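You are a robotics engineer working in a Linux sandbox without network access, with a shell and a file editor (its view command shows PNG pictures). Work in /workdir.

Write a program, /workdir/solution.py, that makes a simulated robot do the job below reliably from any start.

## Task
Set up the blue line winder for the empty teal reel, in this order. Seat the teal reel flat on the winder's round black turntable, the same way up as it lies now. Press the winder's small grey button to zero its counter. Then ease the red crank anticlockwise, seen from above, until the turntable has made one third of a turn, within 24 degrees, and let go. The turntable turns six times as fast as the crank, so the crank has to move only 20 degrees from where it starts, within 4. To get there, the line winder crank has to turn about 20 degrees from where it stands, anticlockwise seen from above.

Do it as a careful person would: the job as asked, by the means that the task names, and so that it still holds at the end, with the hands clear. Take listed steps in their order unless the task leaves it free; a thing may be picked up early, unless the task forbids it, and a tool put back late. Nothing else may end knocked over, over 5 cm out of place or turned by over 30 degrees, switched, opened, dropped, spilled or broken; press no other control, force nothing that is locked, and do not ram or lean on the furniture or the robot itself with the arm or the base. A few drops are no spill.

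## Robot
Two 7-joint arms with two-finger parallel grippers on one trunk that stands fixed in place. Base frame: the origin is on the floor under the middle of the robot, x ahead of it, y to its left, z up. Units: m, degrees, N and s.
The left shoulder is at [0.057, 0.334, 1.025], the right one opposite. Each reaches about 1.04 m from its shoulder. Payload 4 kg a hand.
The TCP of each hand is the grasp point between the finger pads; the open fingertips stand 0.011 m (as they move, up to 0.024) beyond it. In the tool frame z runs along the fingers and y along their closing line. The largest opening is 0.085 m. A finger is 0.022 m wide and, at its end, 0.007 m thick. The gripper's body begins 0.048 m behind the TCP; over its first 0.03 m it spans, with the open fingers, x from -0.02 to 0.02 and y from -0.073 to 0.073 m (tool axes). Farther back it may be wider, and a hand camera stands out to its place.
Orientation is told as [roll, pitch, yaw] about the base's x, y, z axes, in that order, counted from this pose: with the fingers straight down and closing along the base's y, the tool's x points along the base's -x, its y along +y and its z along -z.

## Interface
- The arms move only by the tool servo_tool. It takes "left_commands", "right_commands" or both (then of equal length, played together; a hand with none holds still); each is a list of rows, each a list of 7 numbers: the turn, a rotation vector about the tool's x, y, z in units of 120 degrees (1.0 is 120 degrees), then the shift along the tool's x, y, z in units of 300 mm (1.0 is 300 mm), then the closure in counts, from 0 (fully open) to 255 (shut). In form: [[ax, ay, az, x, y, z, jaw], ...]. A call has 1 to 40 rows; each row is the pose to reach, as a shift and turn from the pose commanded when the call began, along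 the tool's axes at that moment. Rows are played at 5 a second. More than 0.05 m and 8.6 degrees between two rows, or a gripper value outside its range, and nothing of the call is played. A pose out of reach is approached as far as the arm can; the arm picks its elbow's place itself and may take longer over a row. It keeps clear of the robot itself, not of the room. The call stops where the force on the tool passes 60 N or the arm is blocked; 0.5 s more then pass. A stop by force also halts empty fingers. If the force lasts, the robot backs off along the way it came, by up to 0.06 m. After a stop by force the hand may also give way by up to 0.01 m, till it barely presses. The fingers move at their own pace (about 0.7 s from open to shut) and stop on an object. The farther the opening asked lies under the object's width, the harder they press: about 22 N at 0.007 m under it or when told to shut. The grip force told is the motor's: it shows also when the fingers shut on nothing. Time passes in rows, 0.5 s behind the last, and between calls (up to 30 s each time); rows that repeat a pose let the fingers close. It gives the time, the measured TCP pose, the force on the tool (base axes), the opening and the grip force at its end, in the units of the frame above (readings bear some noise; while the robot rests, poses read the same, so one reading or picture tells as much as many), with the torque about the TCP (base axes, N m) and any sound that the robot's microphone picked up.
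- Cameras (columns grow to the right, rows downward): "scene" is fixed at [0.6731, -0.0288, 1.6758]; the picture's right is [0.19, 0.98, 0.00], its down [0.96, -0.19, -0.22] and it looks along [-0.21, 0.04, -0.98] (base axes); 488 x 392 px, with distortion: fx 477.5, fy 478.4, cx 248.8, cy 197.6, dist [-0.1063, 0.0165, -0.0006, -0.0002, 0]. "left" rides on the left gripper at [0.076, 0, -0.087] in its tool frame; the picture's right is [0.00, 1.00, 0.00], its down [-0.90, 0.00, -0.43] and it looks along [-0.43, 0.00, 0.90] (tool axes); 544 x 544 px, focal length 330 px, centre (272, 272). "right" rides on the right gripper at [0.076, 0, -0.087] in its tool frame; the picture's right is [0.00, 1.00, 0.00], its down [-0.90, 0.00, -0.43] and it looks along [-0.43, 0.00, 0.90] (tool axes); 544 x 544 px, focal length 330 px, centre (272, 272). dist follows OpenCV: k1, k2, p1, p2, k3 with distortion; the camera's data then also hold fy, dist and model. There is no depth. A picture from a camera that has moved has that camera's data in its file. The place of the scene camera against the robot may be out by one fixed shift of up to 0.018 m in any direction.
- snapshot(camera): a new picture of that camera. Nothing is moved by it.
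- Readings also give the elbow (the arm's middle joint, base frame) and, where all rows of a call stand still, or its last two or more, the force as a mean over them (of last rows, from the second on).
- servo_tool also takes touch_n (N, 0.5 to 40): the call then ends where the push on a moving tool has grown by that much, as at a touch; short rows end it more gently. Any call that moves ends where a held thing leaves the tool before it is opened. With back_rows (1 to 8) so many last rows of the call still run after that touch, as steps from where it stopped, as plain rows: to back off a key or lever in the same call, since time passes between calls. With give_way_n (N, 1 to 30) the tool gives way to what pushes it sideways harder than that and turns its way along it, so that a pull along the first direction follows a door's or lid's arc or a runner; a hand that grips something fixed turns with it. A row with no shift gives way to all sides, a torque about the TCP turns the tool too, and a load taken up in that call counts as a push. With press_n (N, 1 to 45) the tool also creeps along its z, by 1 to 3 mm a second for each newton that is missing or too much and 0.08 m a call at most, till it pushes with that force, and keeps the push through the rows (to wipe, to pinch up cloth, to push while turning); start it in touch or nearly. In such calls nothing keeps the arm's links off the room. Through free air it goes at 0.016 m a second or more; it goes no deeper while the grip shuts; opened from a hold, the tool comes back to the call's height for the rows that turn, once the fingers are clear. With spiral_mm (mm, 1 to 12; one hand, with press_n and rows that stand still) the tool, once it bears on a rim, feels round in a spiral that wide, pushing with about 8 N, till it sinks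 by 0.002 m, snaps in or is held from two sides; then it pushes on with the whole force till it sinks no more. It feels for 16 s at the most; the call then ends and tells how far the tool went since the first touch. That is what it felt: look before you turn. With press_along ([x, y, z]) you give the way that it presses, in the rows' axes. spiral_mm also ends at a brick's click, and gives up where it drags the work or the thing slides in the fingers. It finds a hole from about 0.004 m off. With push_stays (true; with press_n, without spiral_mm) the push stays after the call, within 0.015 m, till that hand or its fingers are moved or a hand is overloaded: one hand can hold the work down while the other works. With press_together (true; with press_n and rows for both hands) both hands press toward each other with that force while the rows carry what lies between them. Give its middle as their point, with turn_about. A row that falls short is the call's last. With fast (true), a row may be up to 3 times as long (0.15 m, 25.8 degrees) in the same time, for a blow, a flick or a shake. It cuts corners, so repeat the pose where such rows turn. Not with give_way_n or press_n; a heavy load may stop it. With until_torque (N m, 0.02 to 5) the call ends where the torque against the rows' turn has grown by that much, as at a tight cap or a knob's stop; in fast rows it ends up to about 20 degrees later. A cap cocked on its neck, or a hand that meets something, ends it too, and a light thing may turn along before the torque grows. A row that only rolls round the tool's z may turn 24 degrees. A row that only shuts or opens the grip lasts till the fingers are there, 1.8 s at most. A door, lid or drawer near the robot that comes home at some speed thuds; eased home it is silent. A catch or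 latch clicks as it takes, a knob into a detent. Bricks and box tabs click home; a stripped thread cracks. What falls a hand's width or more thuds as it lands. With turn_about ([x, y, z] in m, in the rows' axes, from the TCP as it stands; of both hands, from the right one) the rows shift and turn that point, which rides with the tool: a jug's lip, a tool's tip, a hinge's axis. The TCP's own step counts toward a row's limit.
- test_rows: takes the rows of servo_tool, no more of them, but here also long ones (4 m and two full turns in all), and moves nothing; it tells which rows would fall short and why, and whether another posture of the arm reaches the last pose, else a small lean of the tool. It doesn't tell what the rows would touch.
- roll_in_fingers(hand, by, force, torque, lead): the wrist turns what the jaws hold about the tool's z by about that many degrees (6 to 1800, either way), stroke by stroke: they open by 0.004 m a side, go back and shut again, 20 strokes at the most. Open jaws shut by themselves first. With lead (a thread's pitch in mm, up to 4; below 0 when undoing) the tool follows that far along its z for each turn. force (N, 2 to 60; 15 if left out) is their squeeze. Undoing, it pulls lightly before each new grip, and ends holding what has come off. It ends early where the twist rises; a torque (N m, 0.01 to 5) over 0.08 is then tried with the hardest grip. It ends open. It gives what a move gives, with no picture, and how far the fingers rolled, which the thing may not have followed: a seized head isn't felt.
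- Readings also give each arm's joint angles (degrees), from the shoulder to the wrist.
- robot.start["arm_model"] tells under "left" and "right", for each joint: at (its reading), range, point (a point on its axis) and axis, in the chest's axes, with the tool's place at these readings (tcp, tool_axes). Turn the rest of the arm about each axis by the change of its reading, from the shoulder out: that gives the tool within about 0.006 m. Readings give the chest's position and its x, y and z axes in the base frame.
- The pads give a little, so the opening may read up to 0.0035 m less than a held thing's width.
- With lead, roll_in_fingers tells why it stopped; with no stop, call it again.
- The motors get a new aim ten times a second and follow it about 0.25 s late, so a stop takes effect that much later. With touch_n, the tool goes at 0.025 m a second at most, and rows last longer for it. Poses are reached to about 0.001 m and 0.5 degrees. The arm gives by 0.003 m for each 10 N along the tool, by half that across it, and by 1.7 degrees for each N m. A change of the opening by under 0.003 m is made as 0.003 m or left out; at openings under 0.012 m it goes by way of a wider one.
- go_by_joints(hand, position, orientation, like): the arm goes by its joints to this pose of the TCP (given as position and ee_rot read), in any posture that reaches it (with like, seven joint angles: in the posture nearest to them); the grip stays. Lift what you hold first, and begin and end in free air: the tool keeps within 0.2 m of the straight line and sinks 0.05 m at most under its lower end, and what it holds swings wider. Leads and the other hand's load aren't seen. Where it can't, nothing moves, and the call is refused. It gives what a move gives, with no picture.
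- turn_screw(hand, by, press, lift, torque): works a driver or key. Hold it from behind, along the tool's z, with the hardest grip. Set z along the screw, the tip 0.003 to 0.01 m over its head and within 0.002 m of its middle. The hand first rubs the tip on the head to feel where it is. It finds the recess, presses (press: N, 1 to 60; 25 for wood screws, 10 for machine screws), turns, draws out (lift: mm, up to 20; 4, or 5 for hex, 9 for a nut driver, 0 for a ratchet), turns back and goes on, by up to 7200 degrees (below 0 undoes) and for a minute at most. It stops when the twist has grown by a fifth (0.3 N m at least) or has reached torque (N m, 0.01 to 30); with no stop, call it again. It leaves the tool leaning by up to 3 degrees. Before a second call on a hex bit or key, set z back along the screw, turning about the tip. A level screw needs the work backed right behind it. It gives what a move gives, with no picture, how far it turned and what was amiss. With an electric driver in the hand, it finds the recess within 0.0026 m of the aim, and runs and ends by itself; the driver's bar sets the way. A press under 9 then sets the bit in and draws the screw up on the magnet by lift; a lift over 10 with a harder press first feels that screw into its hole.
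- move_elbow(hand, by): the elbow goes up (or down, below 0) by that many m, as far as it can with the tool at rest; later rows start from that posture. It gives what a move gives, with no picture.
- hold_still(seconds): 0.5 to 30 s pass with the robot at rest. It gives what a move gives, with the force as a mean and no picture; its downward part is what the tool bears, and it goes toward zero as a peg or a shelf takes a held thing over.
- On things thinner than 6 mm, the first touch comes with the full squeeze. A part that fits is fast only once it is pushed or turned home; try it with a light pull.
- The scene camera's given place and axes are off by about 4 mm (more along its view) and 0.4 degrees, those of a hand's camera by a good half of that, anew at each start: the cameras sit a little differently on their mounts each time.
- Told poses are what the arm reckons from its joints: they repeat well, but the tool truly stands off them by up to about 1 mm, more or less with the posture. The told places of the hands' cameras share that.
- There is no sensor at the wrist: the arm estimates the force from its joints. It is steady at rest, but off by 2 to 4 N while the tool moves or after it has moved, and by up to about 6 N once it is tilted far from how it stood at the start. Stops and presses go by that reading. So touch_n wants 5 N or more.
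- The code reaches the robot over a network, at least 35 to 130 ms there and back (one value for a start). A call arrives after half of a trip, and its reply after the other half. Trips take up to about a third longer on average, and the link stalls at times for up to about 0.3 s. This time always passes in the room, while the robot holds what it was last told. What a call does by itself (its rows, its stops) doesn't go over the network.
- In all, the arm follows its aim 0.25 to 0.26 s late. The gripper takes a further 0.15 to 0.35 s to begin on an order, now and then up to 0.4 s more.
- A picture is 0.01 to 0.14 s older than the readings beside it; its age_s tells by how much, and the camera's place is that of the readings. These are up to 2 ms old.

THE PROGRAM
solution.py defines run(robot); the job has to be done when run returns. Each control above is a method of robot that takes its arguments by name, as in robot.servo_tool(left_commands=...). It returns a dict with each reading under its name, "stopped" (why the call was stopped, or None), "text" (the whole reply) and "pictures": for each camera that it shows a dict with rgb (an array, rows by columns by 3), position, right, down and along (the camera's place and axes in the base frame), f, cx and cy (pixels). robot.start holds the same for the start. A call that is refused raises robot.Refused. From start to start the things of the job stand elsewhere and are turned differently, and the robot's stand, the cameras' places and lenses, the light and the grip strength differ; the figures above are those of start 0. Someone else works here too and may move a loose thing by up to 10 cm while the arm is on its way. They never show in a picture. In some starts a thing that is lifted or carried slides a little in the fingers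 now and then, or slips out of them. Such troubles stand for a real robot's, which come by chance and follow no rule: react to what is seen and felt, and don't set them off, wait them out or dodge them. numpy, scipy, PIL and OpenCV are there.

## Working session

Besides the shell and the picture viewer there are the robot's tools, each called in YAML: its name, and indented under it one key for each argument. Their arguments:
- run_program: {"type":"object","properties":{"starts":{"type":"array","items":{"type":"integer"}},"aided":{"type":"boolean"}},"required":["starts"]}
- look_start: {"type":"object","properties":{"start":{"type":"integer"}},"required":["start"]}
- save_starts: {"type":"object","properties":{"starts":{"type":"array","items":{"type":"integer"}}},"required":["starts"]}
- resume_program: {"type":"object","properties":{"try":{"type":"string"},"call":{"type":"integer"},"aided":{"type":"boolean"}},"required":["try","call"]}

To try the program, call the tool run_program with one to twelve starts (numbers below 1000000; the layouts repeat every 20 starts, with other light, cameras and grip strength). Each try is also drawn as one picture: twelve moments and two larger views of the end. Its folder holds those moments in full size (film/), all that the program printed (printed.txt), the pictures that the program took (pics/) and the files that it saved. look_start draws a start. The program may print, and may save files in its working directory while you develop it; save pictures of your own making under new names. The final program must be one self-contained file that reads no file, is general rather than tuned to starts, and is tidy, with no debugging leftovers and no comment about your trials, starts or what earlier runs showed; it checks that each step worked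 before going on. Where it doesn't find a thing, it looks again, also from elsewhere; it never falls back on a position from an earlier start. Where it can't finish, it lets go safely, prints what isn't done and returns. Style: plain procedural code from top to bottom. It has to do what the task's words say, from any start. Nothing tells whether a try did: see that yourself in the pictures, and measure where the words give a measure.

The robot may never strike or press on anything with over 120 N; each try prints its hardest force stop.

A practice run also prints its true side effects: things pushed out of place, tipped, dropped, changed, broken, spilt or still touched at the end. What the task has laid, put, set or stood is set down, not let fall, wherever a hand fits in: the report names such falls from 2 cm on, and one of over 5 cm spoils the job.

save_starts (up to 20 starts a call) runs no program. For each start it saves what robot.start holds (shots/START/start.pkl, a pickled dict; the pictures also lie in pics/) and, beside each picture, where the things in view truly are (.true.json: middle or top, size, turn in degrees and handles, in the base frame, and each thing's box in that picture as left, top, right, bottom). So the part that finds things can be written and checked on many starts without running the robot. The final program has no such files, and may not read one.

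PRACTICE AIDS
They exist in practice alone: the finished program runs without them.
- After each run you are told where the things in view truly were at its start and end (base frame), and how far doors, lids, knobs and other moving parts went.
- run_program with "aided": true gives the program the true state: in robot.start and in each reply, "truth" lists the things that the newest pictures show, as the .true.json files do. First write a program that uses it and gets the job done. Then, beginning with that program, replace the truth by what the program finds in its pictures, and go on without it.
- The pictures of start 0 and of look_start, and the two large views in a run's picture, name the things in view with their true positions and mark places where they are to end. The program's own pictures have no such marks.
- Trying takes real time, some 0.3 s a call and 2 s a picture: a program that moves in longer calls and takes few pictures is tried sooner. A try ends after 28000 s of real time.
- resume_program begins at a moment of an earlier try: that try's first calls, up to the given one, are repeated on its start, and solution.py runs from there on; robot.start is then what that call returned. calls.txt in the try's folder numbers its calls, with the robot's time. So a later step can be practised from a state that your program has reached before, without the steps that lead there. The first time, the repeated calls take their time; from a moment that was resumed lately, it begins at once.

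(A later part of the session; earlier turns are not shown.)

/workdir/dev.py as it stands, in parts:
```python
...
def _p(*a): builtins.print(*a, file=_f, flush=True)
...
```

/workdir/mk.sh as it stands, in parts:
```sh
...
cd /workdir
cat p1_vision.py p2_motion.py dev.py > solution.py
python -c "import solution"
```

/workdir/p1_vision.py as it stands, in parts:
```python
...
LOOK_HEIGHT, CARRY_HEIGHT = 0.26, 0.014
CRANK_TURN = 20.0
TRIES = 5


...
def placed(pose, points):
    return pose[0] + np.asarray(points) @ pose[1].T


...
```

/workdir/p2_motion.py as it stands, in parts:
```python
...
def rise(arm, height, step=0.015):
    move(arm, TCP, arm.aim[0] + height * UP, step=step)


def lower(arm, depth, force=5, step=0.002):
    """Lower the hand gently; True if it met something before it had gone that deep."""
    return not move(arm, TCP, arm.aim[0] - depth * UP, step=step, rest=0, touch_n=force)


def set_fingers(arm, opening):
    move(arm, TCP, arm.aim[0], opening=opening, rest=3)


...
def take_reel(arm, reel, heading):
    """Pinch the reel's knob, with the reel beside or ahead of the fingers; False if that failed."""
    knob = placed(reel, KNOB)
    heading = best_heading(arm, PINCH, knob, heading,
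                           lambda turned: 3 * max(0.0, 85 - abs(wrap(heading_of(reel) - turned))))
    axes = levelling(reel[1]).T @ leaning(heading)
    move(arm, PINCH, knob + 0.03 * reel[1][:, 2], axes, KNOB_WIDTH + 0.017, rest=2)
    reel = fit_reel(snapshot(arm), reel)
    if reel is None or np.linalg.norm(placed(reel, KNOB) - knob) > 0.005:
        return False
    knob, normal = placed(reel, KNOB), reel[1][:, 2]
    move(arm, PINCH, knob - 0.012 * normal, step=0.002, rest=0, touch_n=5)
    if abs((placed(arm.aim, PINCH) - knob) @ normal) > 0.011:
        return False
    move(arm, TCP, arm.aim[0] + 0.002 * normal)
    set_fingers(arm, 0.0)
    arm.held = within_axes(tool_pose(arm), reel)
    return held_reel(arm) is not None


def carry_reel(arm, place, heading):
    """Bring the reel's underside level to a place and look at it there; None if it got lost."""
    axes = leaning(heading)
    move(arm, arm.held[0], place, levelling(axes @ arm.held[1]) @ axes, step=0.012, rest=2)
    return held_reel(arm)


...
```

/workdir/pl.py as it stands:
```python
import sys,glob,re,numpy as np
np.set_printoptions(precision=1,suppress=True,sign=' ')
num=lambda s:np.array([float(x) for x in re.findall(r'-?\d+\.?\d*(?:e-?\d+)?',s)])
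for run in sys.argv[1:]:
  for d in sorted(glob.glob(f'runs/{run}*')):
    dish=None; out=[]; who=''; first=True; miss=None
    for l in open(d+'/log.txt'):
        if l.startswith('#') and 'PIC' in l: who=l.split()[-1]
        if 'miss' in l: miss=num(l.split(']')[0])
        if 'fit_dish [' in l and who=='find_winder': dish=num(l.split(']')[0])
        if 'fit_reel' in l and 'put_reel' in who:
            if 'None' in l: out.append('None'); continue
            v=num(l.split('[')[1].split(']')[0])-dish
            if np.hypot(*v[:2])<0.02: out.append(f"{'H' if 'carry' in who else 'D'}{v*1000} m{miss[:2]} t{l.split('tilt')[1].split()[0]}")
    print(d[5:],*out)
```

run_program:
  starts: [14,15,16,17,18,19,20,21,22,23]
  aided: true

```text
start 14: the program ran to its end; ended at 128 s after 65 calls; force stops 0; side effects: none; picture: runs/012_start14/film.png
truly, at the start (base frame, m): fly reel middle [0.678, 0.07, 0.783], turned -90.0 degrees; winder cradle top [0.82, 0.13, 0.794], turned -90.0 degrees; line winder zero button middle [0.765, -0.03, 0.792], slid to -0.0 (shut 0.0, open 0.003); line winder crank middle [0.809, -0.01, 0.854], turned to 0.0 degrees (shut 0.0, open 360.0); wax applicator middle [0.44, -0.09, 0.78], turned -90.0 degrees; line wax tin middle [0.55, -0.1, 0.77], turned -90.0 degrees; dubbing pick middle [0.644, 0.17, 0.764], turned -95.0 degrees; whip finisher middle [0.652, 0.317, 0.764], turned -86.0 degrees; resin head fly middle [0.723, 0.268, 0.775], turned -90.0 degrees; fly reel middle [0.678, -0.06, 0.783], turned -90.0 degrees
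truly, at the end (base frame, m): fly reel middle [0.819, 0.132, 0.817], turned 27.0 degrees; winder cradle top [0.82, 0.13, 0.794], turned 27.0 degrees; line winder zero button middle [0.765, -0.03, 0.792], slid to -0.0 (shut 0.0, open 0.003); line winder crank middle [0.811, -0.02, 0.854], turned to 19.4 degrees (shut 0.0, open 360.0); whip finisher middle [0.652, 0.317, 0.764], turned -86.0 degrees; bead head hook middle [0.632, 0.465, 0.762], turned -180.0 degrees; resin head fly middle [0.723, 0.268, 0.775], turned -90.0 degrees; dubbing pick middle [0.644, 0.17, 0.764], turned -95.0 degrees; ultraviolet torch switch middle [0.744, 0.418, 0.792], turned to -18.0 degrees (shut -18.0, open 18.0); resin head fly middle [0.751, 0.268, 0.775], turned -90.0 degrees; cork pad middle [0.74, 0.27, 0.766], turned -90.0 degrees; ultraviolet torch middle [0.745, 0.42, 0.773], turned -15.0 degrees; bead head hook middle [0.632, 0.525, 0.762], turned -180.0 degrees; line wax tin middle [0.55, -0.1, 0.77], turned -90.0 degrees; wax applicator middle [0.44, -0.09, 0.78], turned -90.0 degrees
truly, parts that move: line winder zero button slides from 0 (shut) to 3 (open) mm: -0 at the start, -0 to 3 on the way, -0 at the end; line winder crank turns from 0 (shut) to 360 (open) degrees: 0 at the start, -0.1 to 19.4 on the way, 19.4 at the end; ultraviolet torch switch turns from -18 (shut) to 18 (open) degrees: -18 at the start, -18 to -18 on the way, -18 at the end; line winder supply spool turns from 0 (shut) to 360 (open) degrees: 0 at the start, -0.5 to 155.6 on the way, 155.6 at the end; line winder cradle turns from 0 (shut) to 360 (open) degrees: 0 at the start, -0.4 to 116.7 on the way, 116.7 at the end

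start 15: the program ran to its end; ended at 112 s after 59 calls; force stops 0; side effects: none; picture: runs/012_start15/film.png
truly, at the start (base frame, m): fly reel middle [0.578, 0.07, 0.783], turned -90.0 degrees; winder cradle top [0.72, 0.13, 0.794], turned -90.0 degrees; line winder zero button middle [0.665, -0.03, 0.792], slid to -0.0 (shut 0.0, open 0.003); line winder crank middle [0.709, -0.01, 0.854], turned to 0.0 degrees (shut 0.0, open 360.0); line wax tin middle [0.45, -0.1, 0.77], turned -90.0 degrees; wax applicator middle [0.34, -0.09, 0.78], turned -90.0 degrees; fly reel middle [0.578, -0.06, 0.783], turned -90.0 degrees; dubbing pick middle [0.544, 0.17, 0.764], turned -95.0 degrees; whip finisher middle [0.553, 0.317, 0.764], turned -86.0 degrees; resin head fly middle [0.624, 0.268, 0.775], turned -90.0 degrees; resin head fly middle [0.652, 0.268, 0.775], turned -90.0 degrees
truly, at the end (base frame, m): fly reel middle [0.718, 0.132, 0.817], turned 31.0 degrees; winder cradle top [0.72, 0.13, 0.794], turned 30.0 degrees; line winder zero button middle [0.665, -0.03, 0.792], slid to -0.0 (shut 0.0, open 0.003); line winder crank middle [0.711, -0.021, 0.854], turned to 20.0 degrees (shut 0.0, open 360.0); ultraviolet torch switch middle [0.645, 0.418, 0.792], turned to -18.0 degrees (shut -18.0, open 18.0); whip finisher middle [0.553, 0.317, 0.764], turned -86.0 degrees; resin head fly middle [0.624, 0.268, 0.775], turned -90.0 degrees; resin head fly middle [0.652, 0.268, 0.775], turned -90.0 degrees; cork pad middle [0.64, 0.27, 0.766], turned -90.0 degrees; ultraviolet torch middle [0.645, 0.42, 0.773], turned -15.0 degrees; bead head hook middle [0.532, 0.465, 0.762], turned -180.0 degrees; dubbing pick middle [0.544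, 0.17, 0.764], turned -95.0 degrees; bead head hook middle [0.532, 0.525, 0.762], turned -180.0 degrees; hook hone middle [0.77, 0.3, 0.768], turned -10.0 degrees; line winder cradle middle [0.72, 0.13, 0.794], turned to 120.0 degrees (shut 0.0, open 360.0); line wax tin middle [0.45, -0.1, 0.77], turned -90.0 degrees
truly, parts that move: line winder zero button slides from 0 (shut) to 3 (open) mm: -0 at the start, -0 to 3 on the way, -0 at the end; line winder crank turns from 0 (shut) to 360 (open) degrees: 0 at the start, -0.2 to 20 on the way, 20 at the end; ultraviolet torch switch turns from -18 (shut) to 18 (open) degrees: -18 at the start, -18 to -18 on the way, -18 at the end; drying wheel clip disc turns from 0 (shut) to 360 (open) degrees: -0 at the start, -0 to -0 on the way, -0 at the end; line winder cradle turns from 0 (shut) to 360 (open) degrees: 0 at the start, -1.1 to 120 on the way, 120 at the end; line winder supply spool turns from 0 (shut) to 360 (open) degrees: 0 at the start, -1.4 to 160 on the way, 160 at the end

start 16: the program ran to its end; ended at 113 s after 61 calls; force stops 0; side effects: none; picture: runs/012_start16/film.png
truly, at the start (base frame, m): fly reel middle [0.628, 0.07, 0.783], turned -90.0 degrees; winder cradle top [0.77, 0.13, 0.794], turned -90.0 degrees; line winder zero button middle [0.715, -0.03, 0.792], slid to -0.0 (shut 0.0, open 0.003); line winder crank middle [0.759, -0.01, 0.854], turned to 0.0 degrees (shut 0.0, open 360.0); wax applicator middle [0.39, -0.09, 0.78], turned -90.0 degrees; line wax tin middle [0.5, -0.1, 0.77], turned -90.0 degrees; dubbing pick middle [0.594, 0.17, 0.764], turned -95.0 degrees; fly reel middle [0.628, -0.06, 0.783], turned -90.0 degrees; whip finisher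 middle [0.603, 0.317, 0.764], turned -86.0 degrees; resin head fly middle [0.674, 0.268, 0.775], turned -90.0 degrees; cork pad middle [0.69, 0.27, 0.766], turned -90.0 degrees; resin head fly middle [0.702, 0.268, 0.775], turned -90.0 degrees; line winder cradle middle [0.77, 0.13, 0.794], turned to 0.0 degrees (shut 0.0, open 360.0)
truly, at the end (base frame, m): fly reel middle [0.768, 0.133, 0.817], turned 31.0 degrees; winder cradle top [0.77, 0.13, 0.794], turned 30.0 degrees; line winder zero button middle [0.715, -0.03, 0.792], slid to -0.0 (shut 0.0, open 0.003); line winder crank middle [0.761, -0.021, 0.854], turned to 20.1 degrees (shut 0.0, open 360.0); whip finisher middle [0.603, 0.317, 0.764], turned -86.0 degrees; ultraviolet torch switch middle [0.695, 0.418, 0.792], turned to -18.0 degrees (shut -18.0, open 18.0); resin head fly middle [0.674, 0.268, 0.775], turned -90.0 degrees; bead head hook middle [0.582, 0.465, 0.762], turned -180.0 degrees; dubbing pick middle [0.594, 0.17, 0.764], turned -95.0 degrees; resin head fly middle [0.702, 0.268, 0.775], turned -90.0 degrees; cork pad middle [0.69, 0.27, 0.766], turned -90.0 degrees; ultraviolet torch middle [0.695, 0.42, 0.773], turned -15.0 degrees; line wax tin middle [0.5, -0.1, 0.77], turned -90.0 degrees; drying wheel clip disc middle [0.894, 0.46, 0.895], turned to -0.0 degrees (shut 0.0, open 360.0); wax applicator middle [0.39, -0.09, 0.78], turned -90.0 degrees; line winder cradle middle [0.77, 0.13, 0.794], turned to 120.4 degrees (shut 0.0, open 360.0)
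truly, parts that move: line winder zero button slides from 0 (shut) to 3 (open) mm: -0 at the start, -0 to 3 on the way, -0 at the end; line winder crank turns from 0 (shut) to 360 (open) degrees: 0 at the start, -0.1 to 21.1 on the way, 20.1 at the end; line winder cradle turns from 0 (shut) to 360 (open) degrees: 0 at the start, -0.4 to 126.8 on the way, 120.4 at the end; ultraviolet torch switch turns from -18 (shut) to 18 (open) degrees: -18 at the start, -18 to -18 on the way, -18 at the end; drying wheel clip disc turns from 0 (shut) to 360 (open) degrees: -0 at the start, -0 to -0 on the way, -0 at the end; line winder supply spool turns from 0 (shut) to 360 (open) degrees: 0 at the start, -0.5 to 169.1 on the way, 160.5 at the end

start 17: the program ran to its end; ended at 115 s after 59 calls; force stops 0; side effects: none; picture: runs/012_start17/film.png
truly, at the start (base frame, m): fly reel middle [0.678, 0.07, 0.783], turned -90.0 degrees; winder cradle top [0.82, 0.13, 0.794], turned -90.0 degrees; line winder zero button middle [0.765, -0.03, 0.792], slid to -0.0 (shut 0.0, open 0.003); line winder crank middle [0.809, -0.01, 0.854], turned to 0.0 degrees (shut 0.0, open 360.0); wax applicator middle [0.44, -0.09, 0.78], turned -90.0 degrees; line wax tin middle [0.55, -0.1, 0.77], turned -90.0 degrees; dubbing pick middle [0.644, 0.17, 0.764], turned -95.0 degrees; whip finisher middle [0.653, 0.317, 0.764], turned -86.0 degrees; fly reel middle [0.678, -0.06, 0.783], turned -90.0 degrees; resin head fly middle [0.724, 0.268, 0.775], turned -90.0 degrees; cork pad middle [0.74, 0.27, 0.766], turned -90.0 degrees
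truly, at the end (base frame, m): fly reel middle [0.818, 0.132, 0.817], turned 28.0 degrees; winder cradle top [0.82, 0.13, 0.794], turned 28.0 degrees; line winder zero button middle [0.765, -0.03, 0.792], slid to -0.0 (shut 0.0, open 0.003); line winder crank middle [0.811, -0.021, 0.854], turned to 19.7 degrees (shut 0.0, open 360.0); whip finisher middle [0.653, 0.317, 0.764], turned -86.0 degrees; resin head fly middle [0.724, 0.268, 0.775], turned -90.0 degrees; dubbing pick middle [0.644, 0.17, 0.764], turned -95.0 degrees; ultraviolet torch switch middle [0.745, 0.418, 0.792], turned to -18.0 degrees (shut -18.0, open 18.0); resin head fly middle [0.752, 0.268, 0.775], turned -90.0 degrees; cork pad middle [0.74, 0.27, 0.766], turned -90.0 degrees; ultraviolet torch middle [0.745, 0.42, 0.773], turned -15.0 degrees; bead head hook middle [0.632, 0.525, 0.762], turned -180.0 degrees; line wax tin middle [0.55, -0.1, 0.77], turned -90.0 degrees; wax applicator middle [0.44, -0.09, 0.78], turned -90.0 degrees
truly, parts that move: line winder zero button slides from 0 (shut) to 3 (open) mm: -0 at the start, -0 to 3 on the way, -0 at the end; line winder crank turns from 0 (shut) to 360 (open) degrees: 0 at the start, -0.2 to 19.7 on the way, 19.7 at the end; ultraviolet torch switch turns from -18 (shut) to 18 (open) degrees: -18 at the start, -18 to -18 on the way, -18 at the end; line winder supply spool turns from 0 (shut) to 360 (open) degrees: 0 at the start, -1.9 to 157.5 on the way, 157.5 at the end; line winder cradle turns from 0 (shut) to 360 (open) degrees: 0 at the start, -1.4 to 118.1 on the way, 118.1 at the end

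start 18: the program ran to its end; ended at 117 s after 59 calls; force stops 0; side effects: none; picture: runs/012_start18/film.png
truly, at the start (base frame, m): fly reel middle [0.578, 0.07, 0.783], turned -90.0 degrees; winder cradle top [0.72, 0.13, 0.794], turned -90.0 degrees; line winder zero button middle [0.665, -0.03, 0.792], slid to -0.0 (shut 0.0, open 0.003); line winder crank middle [0.709, -0.01, 0.854], turned to 0.0 degrees (shut 0.0, open 360.0); line wax tin middle [0.45, -0.1, 0.77], turned -90.0 degrees; wax applicator middle [0.34, -0.09, 0.78], turned -90.0 degrees; dubbing pick middle [0.544, 0.17, 0.764], turned -95.0 degrees; fly reel middle [0.578, -0.06, 0.783], turned -90.0 degrees; whip finisher middle [0.553, 0.317, 0.764], turned -86.0 degrees; resin head fly middle [0.624, 0.268, 0.775], turned -90.0 degrees; resin head fly middle [0.652, 0.268, 0.775], turned -90.0 degrees; cork pad middle [0.64, 0.27, 0.766], turned -90.0 degrees; line winder cradle middle [0.72, 0.13, 0.794], turned to 0.0 degrees (shut 0.0, open 360.0); line winder supply spool middle [0.78, 0.08, 0.854], turned to 0.0 degrees (shut 0.0, open 360.0); ultraviolet torch switch middle [0.645, 0.418, 0.792], turned to -18.0 degrees (shut -18.0, open 18.0); bead head hook middle [0.532, 0.465, 0.762], turned -180.0 degrees
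truly, at the end (base frame, m): fly reel middle [0.718, 0.132, 0.817], turned 30.0 degrees; winder cradle top [0.72, 0.13, 0.794], turned 30.0 degrees; line winder zero button middle [0.665, -0.03, 0.792], slid to -0.0 (shut 0.0, open 0.003); line winder crank middle [0.711, -0.021, 0.854], turned to 20.0 degrees (shut 0.0, open 360.0); ultraviolet torch switch middle [0.645, 0.418, 0.792], turned to -18.0 degrees (shut -18.0, open 18.0); whip finisher middle [0.553, 0.317, 0.764], turned -86.0 degrees; resin head fly middle [0.624, 0.268, 0.775], turned -90.0 degrees; resin head fly middle [0.652, 0.268, 0.775], turned -90.0 degrees; cork pad middle [0.64, 0.27, 0.766], turned -90.0 degrees; ultraviolet torch middle [0.645, 0.42, 0.773], turned -15.0 degrees; bead head hook middle [0.532, 0.465, 0.762], turned -180.0 degrees; dubbing pick middle [0.544, 0.17, 0.764], turned -95.0 degrees; bead head hook middle [0.532, 0.525, 0.762], turned -180.0 degrees; hook hone middle [0.77, 0.3, 0.768], turned -10.0 degrees; line winder cradle middle [0.72, 0.13, 0.794], turned to 119.7 degrees (shut 0.0, open 360.0); line wax tin middle [0.45, -0.1, 0.77], turned -90.0 degrees
truly, parts that move: line winder zero button slides from 0 (shut) to 3 (open) mm: -0 at the start, -0 to 3 on the way, -0 at the end; line winder crank turns from 0 (shut) to 360 (open) degrees: 0 at the start, 0 to 20 on the way, 20 at the end; line winder cradle turns from 0 (shut) to 360 (open) degrees: 0 at the start, 0 to 119.7 on the way, 119.7 at the end; line winder supply spool turns from 0 (shut) to 360 (open) degrees: 0 at the start, 0 to 159.6 on the way, 159.6 at the end; ultraviolet torch switch turns from -18 (shut) to 18 (open) degrees: -18 at the start, -18 to -18 on the way, -18 at the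 end; drying wheel clip disc turns from 0 (shut) to 360 (open) degrees: -0 at the start, -0 to -0 on the way, -0 at the end

start 19: the program ran to its end; ended at 113 s after 61 calls; force stops 0; side effects: none; picture: runs/012_start19/film.png
truly, at the start (base frame, m): fly reel middle [0.578, 0.07, 0.783], turned -90.0 degrees; winder cradle top [0.72, 0.13, 0.794], turned -90.0 degrees; line winder zero button middle [0.665, -0.03, 0.792], slid to -0.0 (shut 0.0, open 0.003); line winder crank middle [0.709, -0.01, 0.854], turned to 0.0 degrees (shut 0.0, open 360.0); line wax tin middle [0.45, -0.1, 0.77], turned -90.0 degrees; wax applicator middle [0.34, -0.09, 0.78], turned -90.0 degrees; dubbing pick middle [0.544, 0.17, 0.764], turned -95.0 degrees; fly reel middle [0.578, -0.06, 0.783], turned -90.0 degrees; whip finisher middle [0.552, 0.317, 0.764], turned -86.0 degrees; resin head fly middle [0.623, 0.268, 0.775], turned -90.0 degrees; resin head fly middle [0.651, 0.268, 0.775], turned -90.0 degrees; cork pad middle [0.64, 0.27, 0.766], turned -90.0 degrees; line winder cradle middle [0.72, 0.13, 0.794], turned to 0.0 degrees (shut 0.0, open 360.0); line winder supply spool middle [0.78, 0.08, 0.854], turned to 0.0 degrees (shut 0.0, open 360.0); ultraviolet torch switch middle [0.644, 0.418, 0.792], turned to -18.0 degrees (shut -18.0, open 18.0)
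truly, at the end (base frame, m): fly reel middle [0.718, 0.133, 0.817], turned 34.0 degrees; winder cradle top [0.72, 0.13, 0.794], turned 30.0 degrees; line winder zero button middle [0.665, -0.03, 0.792], slid to -0.0 (shut 0.0, open 0.003); line winder crank middle [0.711, -0.021, 0.854], turned to 20.0 degrees (shut 0.0, open 360.0); ultraviolet torch switch middle [0.644, 0.418, 0.792], turned to -18.0 degrees (shut -18.0, open 18.0); whip finisher middle [0.552, 0.317, 0.764], turned -86.0 degrees; resin head fly middle [0.623, 0.268, 0.775], turned -90.0 degrees; resin head fly middle [0.651, 0.268, 0.775], turned -90.0 degrees; cork pad middle [0.64, 0.27, 0.766], turned -90.0 degrees; ultraviolet torch middle [0.645, 0.42, 0.773], turned -15.0 degrees; bead head hook middle [0.532, 0.465, 0.762], turned -180.0 degrees; dubbing pick middle [0.544, 0.17, 0.764], turned -95.0 degrees; bead head hook middle [0.532, 0.525, 0.762], turned -180.0 degrees; hook hone middle [0.77, 0.3, 0.768], turned -10.0 degrees; line winder cradle middle [0.72, 0.13, 0.794], turned to 119.8 degrees (shut 0.0, open 360.0); line wax tin middle [0.45, -0.1, 0.77], turned -90.0 degrees
truly, parts that move: line winder zero button slides from 0 (shut) to 3 (open) mm: -0 at the start, -0 to 3 on the way, -0 at the end; line winder crank turns from 0 (shut) to 360 (open) degrees: 0 at the start, -0.2 to 20 on the way, 20 at the end; line winder cradle turns from 0 (shut) to 360 (open) degrees: 0 at the start, -1.1 to 120.2 on the way, 119.8 at the end; line winder supply spool turns from 0 (shut) to 360 (open) degrees: 0 at the start, -1.4 to 160.3 on the way, 159.7 at the end; ultraviolet torch switch turns from -18 (shut) to 18 (open) degrees: -18 at the start, -18 to -18 on the way,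 -18 at the end; drying wheel clip disc turns from 0 (shut) to 360 (open) degrees: -0 at the start, -0 to -0 on the way, -0 at the end

start 20: the program ran to its end; ended at 116 s after 59 calls; force stops 0; side effects: none; picture: runs/012_start20/film.png
truly, at the start (base frame, m): fly reel middle [0.595, 0.045, 0.783], turned -91.0 degrees; winder cradle top [0.72, 0.13, 0.794], turned -90.0 degrees; line winder zero button middle [0.665, -0.03, 0.792], slid to -0.0 (shut 0.0, open 0.003); line winder crank middle [0.709, -0.01, 0.854], turned to 0.0 degrees (shut 0.0, open 360.0); line wax tin middle [0.45, -0.1, 0.77], turned -90.0 degrees; wax applicator middle [0.34, -0.09, 0.78], turned -90.0 degrees; dubbing pick middle [0.544, 0.17, 0.764], turned -95.0 degrees; fly reel middle [0.578, -0.06, 0.783], turned -90.0 degrees; whip finisher middle [0.553, 0.317, 0.764], turned -86.0 degrees; resin head fly middle [0.624, 0.268, 0.775], turned -90.0 degrees
truly, at the end (base frame, m): fly reel middle [0.719, 0.132, 0.817], turned 25.0 degrees; winder cradle top [0.72, 0.13, 0.794], turned 25.0 degrees; line winder zero button middle [0.665, -0.03, 0.792], slid to -0.0 (shut 0.0, open 0.003); line winder crank middle [0.71, -0.02, 0.854], turned to 19.1 degrees (shut 0.0, open 360.0); ultraviolet torch switch middle [0.645, 0.418, 0.792], turned to -18.0 degrees (shut -18.0, open 18.0); whip finisher middle [0.553, 0.317, 0.764], turned -86.0 degrees; resin head fly middle [0.624, 0.268, 0.775], turned -90.0 degrees; resin head fly middle [0.652, 0.268, 0.775], turned -90.0 degrees; cork pad middle [0.64, 0.27, 0.766], turned -90.0 degrees; ultraviolet torch middle [0.645, 0.42, 0.773], turned -15.0 degrees; dubbing pick middle [0.544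, 0.17, 0.764], turned -95.0 degrees; drying wheel clip disc middle [0.844, 0.46, 0.895], turned to -0.0 degrees (shut 0.0, open 360.0); rotary vise cam lever middle [0.69, 0.661, 0.925], turned to 70.0 degrees (shut 0.0, open 70.0); hook hone middle [0.77, 0.3, 0.768], turned -10.0 degrees; line winder cradle middle [0.72, 0.13, 0.794], turned to 114.7 degrees (shut 0.0, open 360.0); line wax tin middle [0.45, -0.1, 0.77], turned -90.0 degrees
truly, parts that move: line winder zero button slides from 0 (shut) to 3 (open) mm: -0 at the start, -0 to 3 on the way, -0 at the end; line winder crank turns from 0 (shut) to 360 (open) degrees: 0 at the start, -0.6 to 19.1 on the way, 19.1 at the end; ultraviolet torch switch turns from -18 (shut) to 18 (open) degrees: -18 at the start, -18 to -18 on the way, -18 at the end; drying wheel clip disc turns from 0 (shut) to 360 (open) degrees: -0 at the start, -0 to -0 on the way, -0 at the end; rotary vise cam lever turns from 0 (shut) to 70 (open) degrees: 70 at the start, 70 to 70 on the way, 70 at the end; line winder supply spool turns from 0 (shut) to 360 (open) degrees: 0 at the start, -4.8 to 152.9 on the way, 152.9 at the end; line winder cradle turns from 0 (shut) to 360 (open) degrees: 0 at the start, -3.6 to 114.7 on the way, 114.7 at the end

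start 21: the program ran to its end; ended at 119 s after 59 calls; force stops 0; side effects: none; picture: runs/012_start21/film.png
truly, at the start (base frame, m): fly reel middle [0.678, 0.02, 0.783], turned -90.0 degrees; winder cradle top [0.82, 0.08, 0.794], turned -90.0 degrees; line winder zero button middle [0.765, -0.08, 0.792], slid to -0.0 (shut 0.0, open 0.003); line winder crank middle [0.809, -0.06, 0.854], turned to 0.0 degrees (shut 0.0, open 360.0); wax applicator middle [0.44, -0.14, 0.78], turned -90.0 degrees; line wax tin middle [0.55, -0.15, 0.77], turned -90.0 degrees; fly reel middle [0.678, -0.11, 0.783], turned -90.0 degrees
truly, at the end (base frame, m): fly reel middle [0.819, 0.083, 0.817], turned 26.0 degrees; winder cradle top [0.82, 0.08, 0.794], turned 26.0 degrees; line winder zero button middle [0.765, -0.08, 0.792], slid to -0.0 (shut 0.0, open 0.003); line winder crank middle [0.811, -0.071, 0.854], turned to 19.4 degrees (shut 0.0, open 360.0); whip finisher middle [0.653, 0.267, 0.764], turned -86.0 degrees; bead head hook middle [0.632, 0.415, 0.762], turned -180.0 degrees; ultraviolet torch switch middle [0.745, 0.368, 0.792], turned to -18.0 degrees (shut -18.0, open 18.0); bead head hook middle [0.632, 0.475, 0.762], turned -180.0 degrees; line wax tin middle [0.55, -0.15, 0.77], turned -90.0 degrees; wax applicator middle [0.44, -0.14, 0.78], turned -90.0 degrees; ultraviolet torch middle [0.745, 0.37, 0.773], turned -15.0 degrees; resin head fly middle [0.724, 0.218, 0.775], turned -90.0 degrees; dubbing pick middle [0.644, 0.12, 0.764], turned -95.0 degrees; bead head hook middle [0.632, 0.535, 0.762], turned -180.0 degrees; resin head fly middle [0.752, 0.218, 0.775], turned -90.0 degrees; cork pad middle [0.74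, 0.22, 0.766], turned -90.0 degrees
truly, parts that move: line winder zero button slides from 0 (shut) to 3 (open) mm: -0 at the start, -0 to 3 on the way, -0 at the end; line winder crank turns from 0 (shut) to 360 (open) degrees: 0 at the start, 0 to 19.5 on the way, 19.4 at the end; ultraviolet torch switch turns from -18 (shut) to 18 (open) degrees: -18 at the start, -18 to -18 on the way, -18 at the end; line winder supply spool turns from 0 (shut) to 360 (open) degrees: 0 at the start, 0 to 155.7 on the way, 155 at the end; line winder cradle turns from 0 (shut) to 360 (open) degrees: 0 at the start, 0 to 116.8 on the way, 116.2 at the end

start 22: the program ran to its end; ended at 116 s after 59 calls; force stops 0; side effects: none; picture: runs/012_start22/film.png
truly, at the start (base frame, m): fly reel middle [0.628, 0.02, 0.783], turned -90.0 degrees; winder cradle top [0.77, 0.08, 0.794], turned -90.0 degrees; line winder zero button middle [0.715, -0.08, 0.792], slid to -0.0 (shut 0.0, open 0.003); line winder crank middle [0.759, -0.06, 0.854], turned to 0.0 degrees (shut 0.0, open 360.0); line wax tin middle [0.5, -0.15, 0.77], turned -90.0 degrees; wax applicator middle [0.39, -0.14, 0.78], turned -90.0 degrees; fly reel middle [0.628, -0.11, 0.783], turned -90.0 degrees; dubbing pick middle [0.594, 0.12, 0.764], turned -95.0 degrees; whip finisher middle [0.603, 0.267, 0.764], turned -86.0 degrees; resin head fly middle [0.674, 0.218, 0.775], turned -90.0 degrees
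truly, at the end (base frame, m): fly reel middle [0.768, 0.083, 0.817], turned 32.0 degrees; winder cradle top [0.77, 0.08, 0.794], turned 31.0 degrees; line winder zero button middle [0.715, -0.08, 0.792], slid to -0.0 (shut 0.0, open 0.003); line winder crank middle [0.761, -0.071, 0.854], turned to 20.2 degrees (shut 0.0, open 360.0); whip finisher middle [0.603, 0.267, 0.764], turned -86.0 degrees; ultraviolet torch switch middle [0.695, 0.368, 0.792], turned to -18.0 degrees (shut -18.0, open 18.0); bead head hook middle [0.582, 0.415, 0.762], turned -180.0 degrees; ultraviolet torch middle [0.695, 0.37, 0.773], turned -15.0 degrees; bead head hook middle [0.582, 0.475, 0.762], turned -180.0 degrees; resin head fly middle [0.674, 0.218, 0.775], turned -90.0 degrees; resin head fly middle [0.702, 0.218, 0.775], turned -90.0 degrees; line wax tin middle [0.5, -0.15, 0.77], turned -90.0 degrees; cork pad middle [0.69, 0.22, 0.766], turned -90.0 degrees; dubbing pick middle [0.594, 0.12, 0.764], turned -95.0 degrees; bead head hook middle [0.582, 0.535, 0.762], turned -180.0 degrees; wax applicator middle [0.39, -0.14, 0.78], turned -90.0 degrees
truly, parts that move: line winder zero button slides from 0 (shut) to 3 (open) mm: -0 at the start, -0 to 3 on the way, -0 at the end; line winder crank turns from 0 (shut) to 360 (open) degrees: 0 at the start, -0.1 to 20.4 on the way, 20.2 at the end; ultraviolet torch switch turns from -18 (shut) to 18 (open) degrees: -18 at the start, -18 to -18 on the way, -18 at the end; rotary vise crank turns from 0 (shut) to 360 (open) degrees: 0 at the start, 0 to 0 on the way, 0 at the end; line winder supply spool turns from 0 (shut) to 360 (open) degrees: 0 at the start, -0.6 to 163.2 on the way, 161.7 at the end; line winder cradle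 turns from 0 (shut) to 360 (open) degrees: 0 at the start, -0.5 to 122.4 on the way, 121.3 at the end

start 23: the program ran to its end; ended at 115 s after 59 calls; force stops 0; side effects: none; picture: runs/012_start23/film.png
truly, at the start (base frame, m): fly reel middle [0.628, 0.07, 0.783], turned -90.0 degrees; winder cradle top [0.77, 0.13, 0.794], turned -90.0 degrees; line winder zero button middle [0.715, -0.03, 0.792], slid to -0.0 (shut 0.0, open 0.003); line winder crank middle [0.759, -0.01, 0.854], turned to 0.0 degrees (shut 0.0, open 360.0); wax applicator middle [0.39, -0.09, 0.78], turned -90.0 degrees; dubbing pick middle [0.594, 0.17, 0.764], turned -95.0 degrees; line wax tin middle [0.5, -0.1, 0.77], turned -90.0 degrees; whip finisher middle [0.602, 0.317, 0.764], turned -86.0 degrees; resin head fly middle [0.673, 0.268, 0.775], turned -90.0 degrees; fly reel middle [0.628, -0.06, 0.783], turned -90.0 degrees; cork pad middle [0.69, 0.27, 0.766], turned -90.0 degrees; resin head fly middle [0.701, 0.268, 0.775], turned -90.0 degrees; line winder cradle middle [0.77, 0.13, 0.794], turned to 0.0 degrees (shut 0.0, open 360.0); line winder supply spool middle [0.83, 0.08, 0.854], turned to 0.0 degrees (shut 0.0, open 360.0)
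truly, at the end (base frame, m): fly reel middle [0.769, 0.133, 0.817], turned 30.0 degrees; winder cradle top [0.77, 0.13, 0.794], turned 30.0 degrees; line winder zero button middle [0.715, -0.03, 0.792], slid to -0.0 (shut 0.0, open 0.003); line winder crank middle [0.761, -0.021, 0.854], turned to 20.0 degrees (shut 0.0, open 360.0); whip finisher middle [0.602, 0.317, 0.764], turned -86.0 degrees; ultraviolet torch switch middle [0.694, 0.418, 0.792], turned to -18.0 degrees (shut -18.0, open 18.0); resin head fly middle [0.673, 0.268, 0.775], turned -90.0 degrees; bead head hook middle [0.582, 0.465, 0.762], turned -180.0 degrees; dubbing pick middle [0.594, 0.17, 0.764], turned -95.0 degrees; resin head fly middle [0.701, 0.268, 0.775], turned -90.0 degrees; cork pad middle [0.69, 0.27, 0.766], turned -90.0 degrees; ultraviolet torch middle [0.695, 0.42, 0.773], turned -15.0 degrees; bead head hook middle [0.582, 0.525, 0.762], turned -180.0 degrees; line wax tin middle [0.5, -0.1, 0.77], turned -90.0 degrees; bead head hook middle [0.582, 0.585, 0.762], turned -180.0 degrees; wax applicator middle [0.39, -0.09, 0.78], turned -90.0 degrees
truly, parts that move: line winder zero button slides from 0 (shut) to 3 (open) mm: -0 at the start, -0 to 3 on the way, -0 at the end; line winder crank turns from 0 (shut) to 360 (open) degrees: 0 at the start, -0.2 to 20 on the way, 20 at the end; line winder cradle turns from 0 (shut) to 360 (open) degrees: 0 at the start, -1.1 to 119.8 on the way, 119.8 at the end; line winder supply spool turns from 0 (shut) to 360 (open) degrees: 0 at the start, -1.4 to 159.8 on the way, 159.8 at the end; ultraviolet torch switch turns from -18 (shut) to 18 (open) degrees: -18 at the start, -18 to -18 on the way, -18 at the end; drying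 wheel clip disc turns from 0 (shut) to 360 (open) degrees: -0 at the start, -0 to -0 on the way, -0 at the end
```

```bash
cd /workdir && cat > tr.py <<'EOF'
import sys,glob,re,numpy as np
np.set_printoptions(precision=0,suppress=True,sign=' ')
num=lambda s:np.array([float(x) for x in re.findall(r'-?\d+\.?\d*(?:e-?\d+)?',s)])
ab={'find_reel':'F','take_reel':'T','held_reel':'h'}
for run in sys.argv[1:]:
  for d in sorted(glob.glob(f'runs/{run}*')):
    dish=None; out=[]; who=''; sl=[]; cr=[]
    for l in open(d+'/log.txt'):
        if l.startswith('#') and 'PIC' in l: who=l.split()[-1]
        if 'fit_dish [' in l and who=='find_winder': dish=num(l.split(']')[0])
        if 'slit_column' in l: sl.append(l.split(None,1)[1].strip())
        if 'fit_crank' in l: cr.append('-' if 'None' in l else l.split('angle')[1].split()[0])
        if 'thud' in l or 'left the' in l or 'lost' in l: out.append('!!'+l.split(']')[-1].strip()[:60])
        if 'fit_reel' in l:
            if 'None' in l: out.append('None'+l.split('None')[1].strip()); continue
            v=(num(l.split('[')[1].split(']')[0])-dish)*1000
            out.append(f"{ab[who.split('/')[-1]]}({v[0]:.0f},{v[1]:.0f},{v[2]:.0f}|{float(l.split('yaw')[1].split()[0]):.0f}/{float(l.split('tilt')[1].split()[0]):.0f})")
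    print(d[5:],*out,'| crank',*cr,'| slit',*sl)
EOF
python tr.py 012
```

```text
012_start14 F(-145,-61,-35|-90/0) T(-145,-60,-34|-90/1) F(-145,-61,-34|-90/0) T(-145,-60,-35|-90/1) h(-145,-61,-35|-90/0) h(-145,-61,13|-90/0) h(-125,-1,14|-90/0) h(-1,1,14|-90/0) h(0,-1,1|-90/0) F(-1,-1,1|-90/1) F(0,-1,1|27/0) | crank -0.39 -0.14 19.54 19.66 | slit 273.0 [0.76] 276.0 [0.63]
012_start15 F(-145,-60,-35|-90/0) T(-145,-60,-35|-90/0) h(-145,-62,-35|-90/0) h(-145,-61,14|-90/0) h(-125,1,13|-90/0) h(-0,0,15|-90/0) h(0,0,0|-90/0) F(-0,0,0|-90/0) F(-0,-0,0|31/0) | crank -0.13 -0.22 19.91 19.95 | slit 272.0 [0.88] 271.0 [0.69]
012_start16 F(-145,-60,-35|-90/1) T(-145,-60,-35|-90/1) h(-145,-60,-35|-90/0) h(-145,-60,14|-90/0) h(-125,-1,14|-90/0) h(0,0,14|-90/0) h(0,-1,0|-90/0) F(-0,0,1|-89/0) F(-1,1,1|32/0) | crank 0.14 -0.65 20.78 20.01 19.61 | slit 271.0 [0.87] 273.0 [0.73]
012_start17 F(-144,-59,-35|-90/0) T(-144,-60,-34|-90/1) h(-145,-60,-34|-90/0) h(-145,-60,13|-90/0) h(-125,0,14|-90/0) h(-0,-0,14|-90/0) h(0,0,0|-90/0) F(0,0,1|-90/0) F(-0,0,1|29/0) | crank -0.12 -0.25 19.65 19.41 | slit 276.0 [0.76] 275.0 [0.74]
012_start18 F(-145,-60,-35|-90/0) T(-145,-60,-34|-90/0) h(-145,-60,-34|-90/0) h(-145,-60,14|-90/0) h(-125,1,14|-90/0) h(0,0,15|-90/0) h(0,1,1|-90/0) F(-1,1,1|-89/1) F(-1,-0,1|30/1) | crank -0.08 0.09 19.53 20.00 | slit 276.0 [0.75] 272.0 [0.74]
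012_start19 F(-144,-60,-35|-90/0) T(-145,-60,-35|-90/1) h(-145,-60,-35|-90/1) h(-148,-61,11|-85/1) h(-125,-0,14|-85/0) h(0,0,14|-85/1) h(0,0,0|-85/0) F(0,-0,2|-84/1) F(-0,1,1|35/0) | crank -0.11 0.10 19.11 19.98 20.11 | slit 274.0 [0.78] 271.0 [0.67]
012_start20 F(-128,-85,-35|-91/0) T(-127,-85,-34|-91/1) h(-127,-85,-35|-91/0) h(-127,-85,13|-91/0) h(-126,1,14|-91/0) h(1,-0,14|-91/0) h(0,-0,1|-91/0) F(-0,0,2|-91/1) F(-0,-0,1|25/0) | crank -0.43 -0.28 19.17 19.07 | slit 265.0 [0.75] 277.0 [0.69]
012_start21 F(-145,-60,-34|-90/0) T(-145,-60,-35|-90/1) h(-145,-60,-35|-90/0) h(-145,-61,13|-90/0) h(-125,-1,14|-90/0) h(-0,0,14|-90/0) h(1,-0,0|-90/0) F(0,0,1|-90/0) F(-0,1,1|26/0) | crank -0.06 -0.05 19.65 19.55 | slit 276.0 [0.86] 270.0 [0.71]
012_start22 F(-145,-60,-35|-90/1) T(-145,-60,-35|-90/1) h(-145,-62,-35|-90/1) h(-145,-61,14|-90/0) h(-125,0,14|-90/0) h(-0,0,14|-90/0) h(1,0,1|-90/0) F(1,0,1|-90/1) F(-1,1,1|32/1) | crank -0.03 -0.03 20.61 20.27 | slit 269.0 [0.79] 271.0 [0.73]
012_start23 F(-145,-60,-34|-90/0) T(-145,-60,-35|-90/1) h(-145,-60,-35|-90/0) h(-145,-61,15|-90/0) h(-125,-0,13|-90/0) h(-0,-0,14|-90/0) h(0,-0,0|-90/0) F(0,-0,1|-90/0) F(0,0,1|30/0) | crank -0.27 -0.30 19.74 19.62 | slit 271.0 [0.9] 270.0 [0.75]
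```

```bash
cd /workdir && cut -c1-260 runs/012_start14/log.txt | sed -e 's/ q\[[^]]*\]//' | sed -n '28,56p'; grep -n "TRUE fly" runs/012_start20/log.txt | head -5; python pl.py 012
```

```text
      miss [-0.4  0.1  0.1] True
#13 PIC p05 left find_winder
      fit_dish [0.8205 0.1292 0.7944] [1.]
#14 t=34.1 find_winder/rise left [0.7976, 0.1286, 0.9404] [-0.1, 30.0, -179.4] F[1.9, -0.3, 0.9] w0.0848
      miss [-0.4  0.1 -0.2] True
#15 t=36.1 find_crank left [0.7942, -0.0109, 0.9408] [-0.1, 30.0, -179.4] F[2.0, 0.0, 2.4] w0.0848
      miss [-0.   0.1 -0.3] True
#16 PIC p06 left find_crank
      fit_crank [ 0.8402 -0.0107  0.8444] [ 0.7907 -0.0103  0.8884] angle -0.39 [0.9 0.9]
      spot_reel [0.683  0.057  0.7604] [0.53]
#17 t=38.9 seat_reel/find_reel left [0.6105, 0.0567, 0.9411] [0.0, 30.0, -179.4] F[0.7, 0.2, 1.0] w0.0848
      miss [-0.2  0.3  0. ] True
#18 PIC p07 left seat_reel/find_reel
      spot_reel [0.68   0.069  0.7774] [0.52]
      fit_reel [0.675  0.0685 0.7597] yaw -90.0 tilt 0.5 [0.98 0.96]
#19 t=41.3 seat_reel/take_reel left [0.6703, 0.0376, 0.8421] [0.3, 29.7, -179.2] F[1.2, -0.1, -1.9] w0.0256
      miss [ 0.1 -0.6 -0.6] True
#20 PIC p08 left seat_reel/take_reel
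      fit_reel [0.6759 0.0691 0.7601] yaw -89.9 tilt 0.7 [0.96 0.38]
#21 t=44.4 seat_reel/take_reel left [0.6705, 0.038, 0.8247] [0.4, 29.7, -179.1] F[2.3, 1.2, 2.2] w0.0256 stopped in row 11 (left hand): the force on the tool changed by as much as was asked; the commanded pose now l
      miss [-0.  -0.3 -0. ] False
#22 t=46.2 seat_reel/let_go/rise left [0.6702, 0.0381, 0.8844] [0.3, 29.7, -179.1] F[0.2, 0.4, 1.9] w0.0256
      miss [-0.3 -0.2 -0.3] True
#23 t=48.0 seat_reel/find_reel left [0.6022, 0.0682, 0.9411] [0.0, 30.0, -179.6] F[2.7, -0.8, 2.8] w0.0848
      miss [-0.5  0.3  0. ] True
#24 PIC p09 left seat_reel/find_reel
      spot_reel [0.68   0.069  0.7774] [0.52]
      fit_reel [0.6753 0.0685 0.7601] yaw -90.0 tilt 0.4 [0.97 1.  ]
#25 t=50.6 seat_reel/take_reel left [0.6698, 0.0383, 0.8428] [0.7, 30.1, -179.1] F[1.1, 2.2, 2.0] w0.0264
5:        TRUE fly reel [0.595, 0.045, 0.783] -91.0 0
24:        TRUE fly reel [0.578, -0.06, 0.783] -90.0 0
54:        TRUE fly reel [0.595, 0.044, 0.783] -91.0 0
59:        TRUE fly reel [0.595, 0.045, 0.831] -91.0 1
64:        TRUE fly reel [0.597, 0.131, 0.831] -91.0 0
012_start14 H[-0.8  0.7 14.1] m[-0.4  0.6] t0.2 D[ 0.4 -0.6  0.7] m[ 0.8 -0.3] t0.2
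012_start15 H[-0.5  0.4 14.7] m[-0.5  0.4] t0.4 D[ 0.3  0.1  0.2] m[ 0.2  0.4] t0.3
012_start16 H[  0.2   0.1  14.2] m[ 0.   0.4] t0.4 D[ 0.3 -0.5  0.4] m[ 0.3 -0.5] t0.5
012_start17 H[-0.2 -0.1 14.5] m[-0.5  0. ] t0.4 D[ 0.4  0.2  0.4] m[ 0.3  0.1] t0.3
012_start18 H[  0.1   0.4  14.5] m[-0.   0.7] t0.3 D[ 0.2  0.6  0.9] m[ 0.3  0.6] t0.4
012_start19 H[  0.2   0.1  14.3] m[-0.3  0.5] t0.6 D[ 0.5  0.   0.5] m[ 0.7 -0.2] t0.5
012_start20 H[ 0.6 -0.3 14. ] m[ 0.5  0. ] t0.2 D[ 0.4 -0.1  0.8] m[ 0.3 -0.2] t0.5
012_start21 H[-0.5  0.4 14.1] m[-0.7  0.2] t0.5 D[ 0.6 -0.2  0.4] m[ 0.4 -0.1] t0.5
012_start22 H[-0.4  0.2 14.1] m[-0.1  0.6] t0.3 D[ 0.8  0.   0.5] m[ 0.4 -0.3] t0.5
012_start23 H[-0.3 -0.4 14. ] m[ 0.1  0.1] t0.1 D[ 0.3 -0.3  0.1] m[ 0.4 -0.2] t0.5
```

```bash
cd /workdir && python - <<'EOF'
s=open('p2_motion.py').read()
def rep(a,b,n=1):
    global s
    assert s.count(a)==n,(s.count(a),a)
    s=s.replace(a,b)
rep('touch_n=5','touch_n=TOUCH',2)
rep('force=5,','force=TOUCH,')
open('p2_motion.py','w').write(s)
s=open('p1_vision.py').read()
rep('TRIES = 5\n','TOUCH = 7.0\nTRIES = 5\n')
open('p1_vision.py','w').write(s)
EOF
cat > inj.py <<'EOF'

import os
_S = int(os.getcwd().split('start')[-1]) if 'start' in os.getcwd() else -1
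_DROPS = {30: [(-0.115,0,0), (-0.10,0,0), (-0.088,0,0), (-0.079,0,0)],
          31: [(-0.072,0,0), (-0.055,0,0), (-0.035,0,0), (-0.015,0,0), (-0.004,0.003,0)],
          32: [(-0.082,0,0), (-0.094,0,0), (-0.107,0,0), (-0.076,0,0)]}.get(_S, [])
if _DROPS: TRIES = 9
_put = put_reel
def put_reel(arm, winder, heading):
    if not _DROPS: return _put(arm, winder, heading)
    x, y, turn = _DROPS.pop(0)
    start = placed(arm.aim, arm.held[0])
    if carry_reel(arm, np.array([*start[:2], max(start[2], winder[0][2] + CARRY_HEIGHT)]), heading) is None: return
    if carry_reel(arm, placed(winder, [x, y, CARRY_HEIGHT]), heading + turn) is None: return
    _p('   DROP', x, y)
    set_fingers(arm, 0.016); rise(arm, 0.025); set_fingers(arm, 0.0)
EOF
cat p1_vision.py p2_motion.py dev.py inj.py > solution.py; python -c "import solution"
```

```text
(no output)
```

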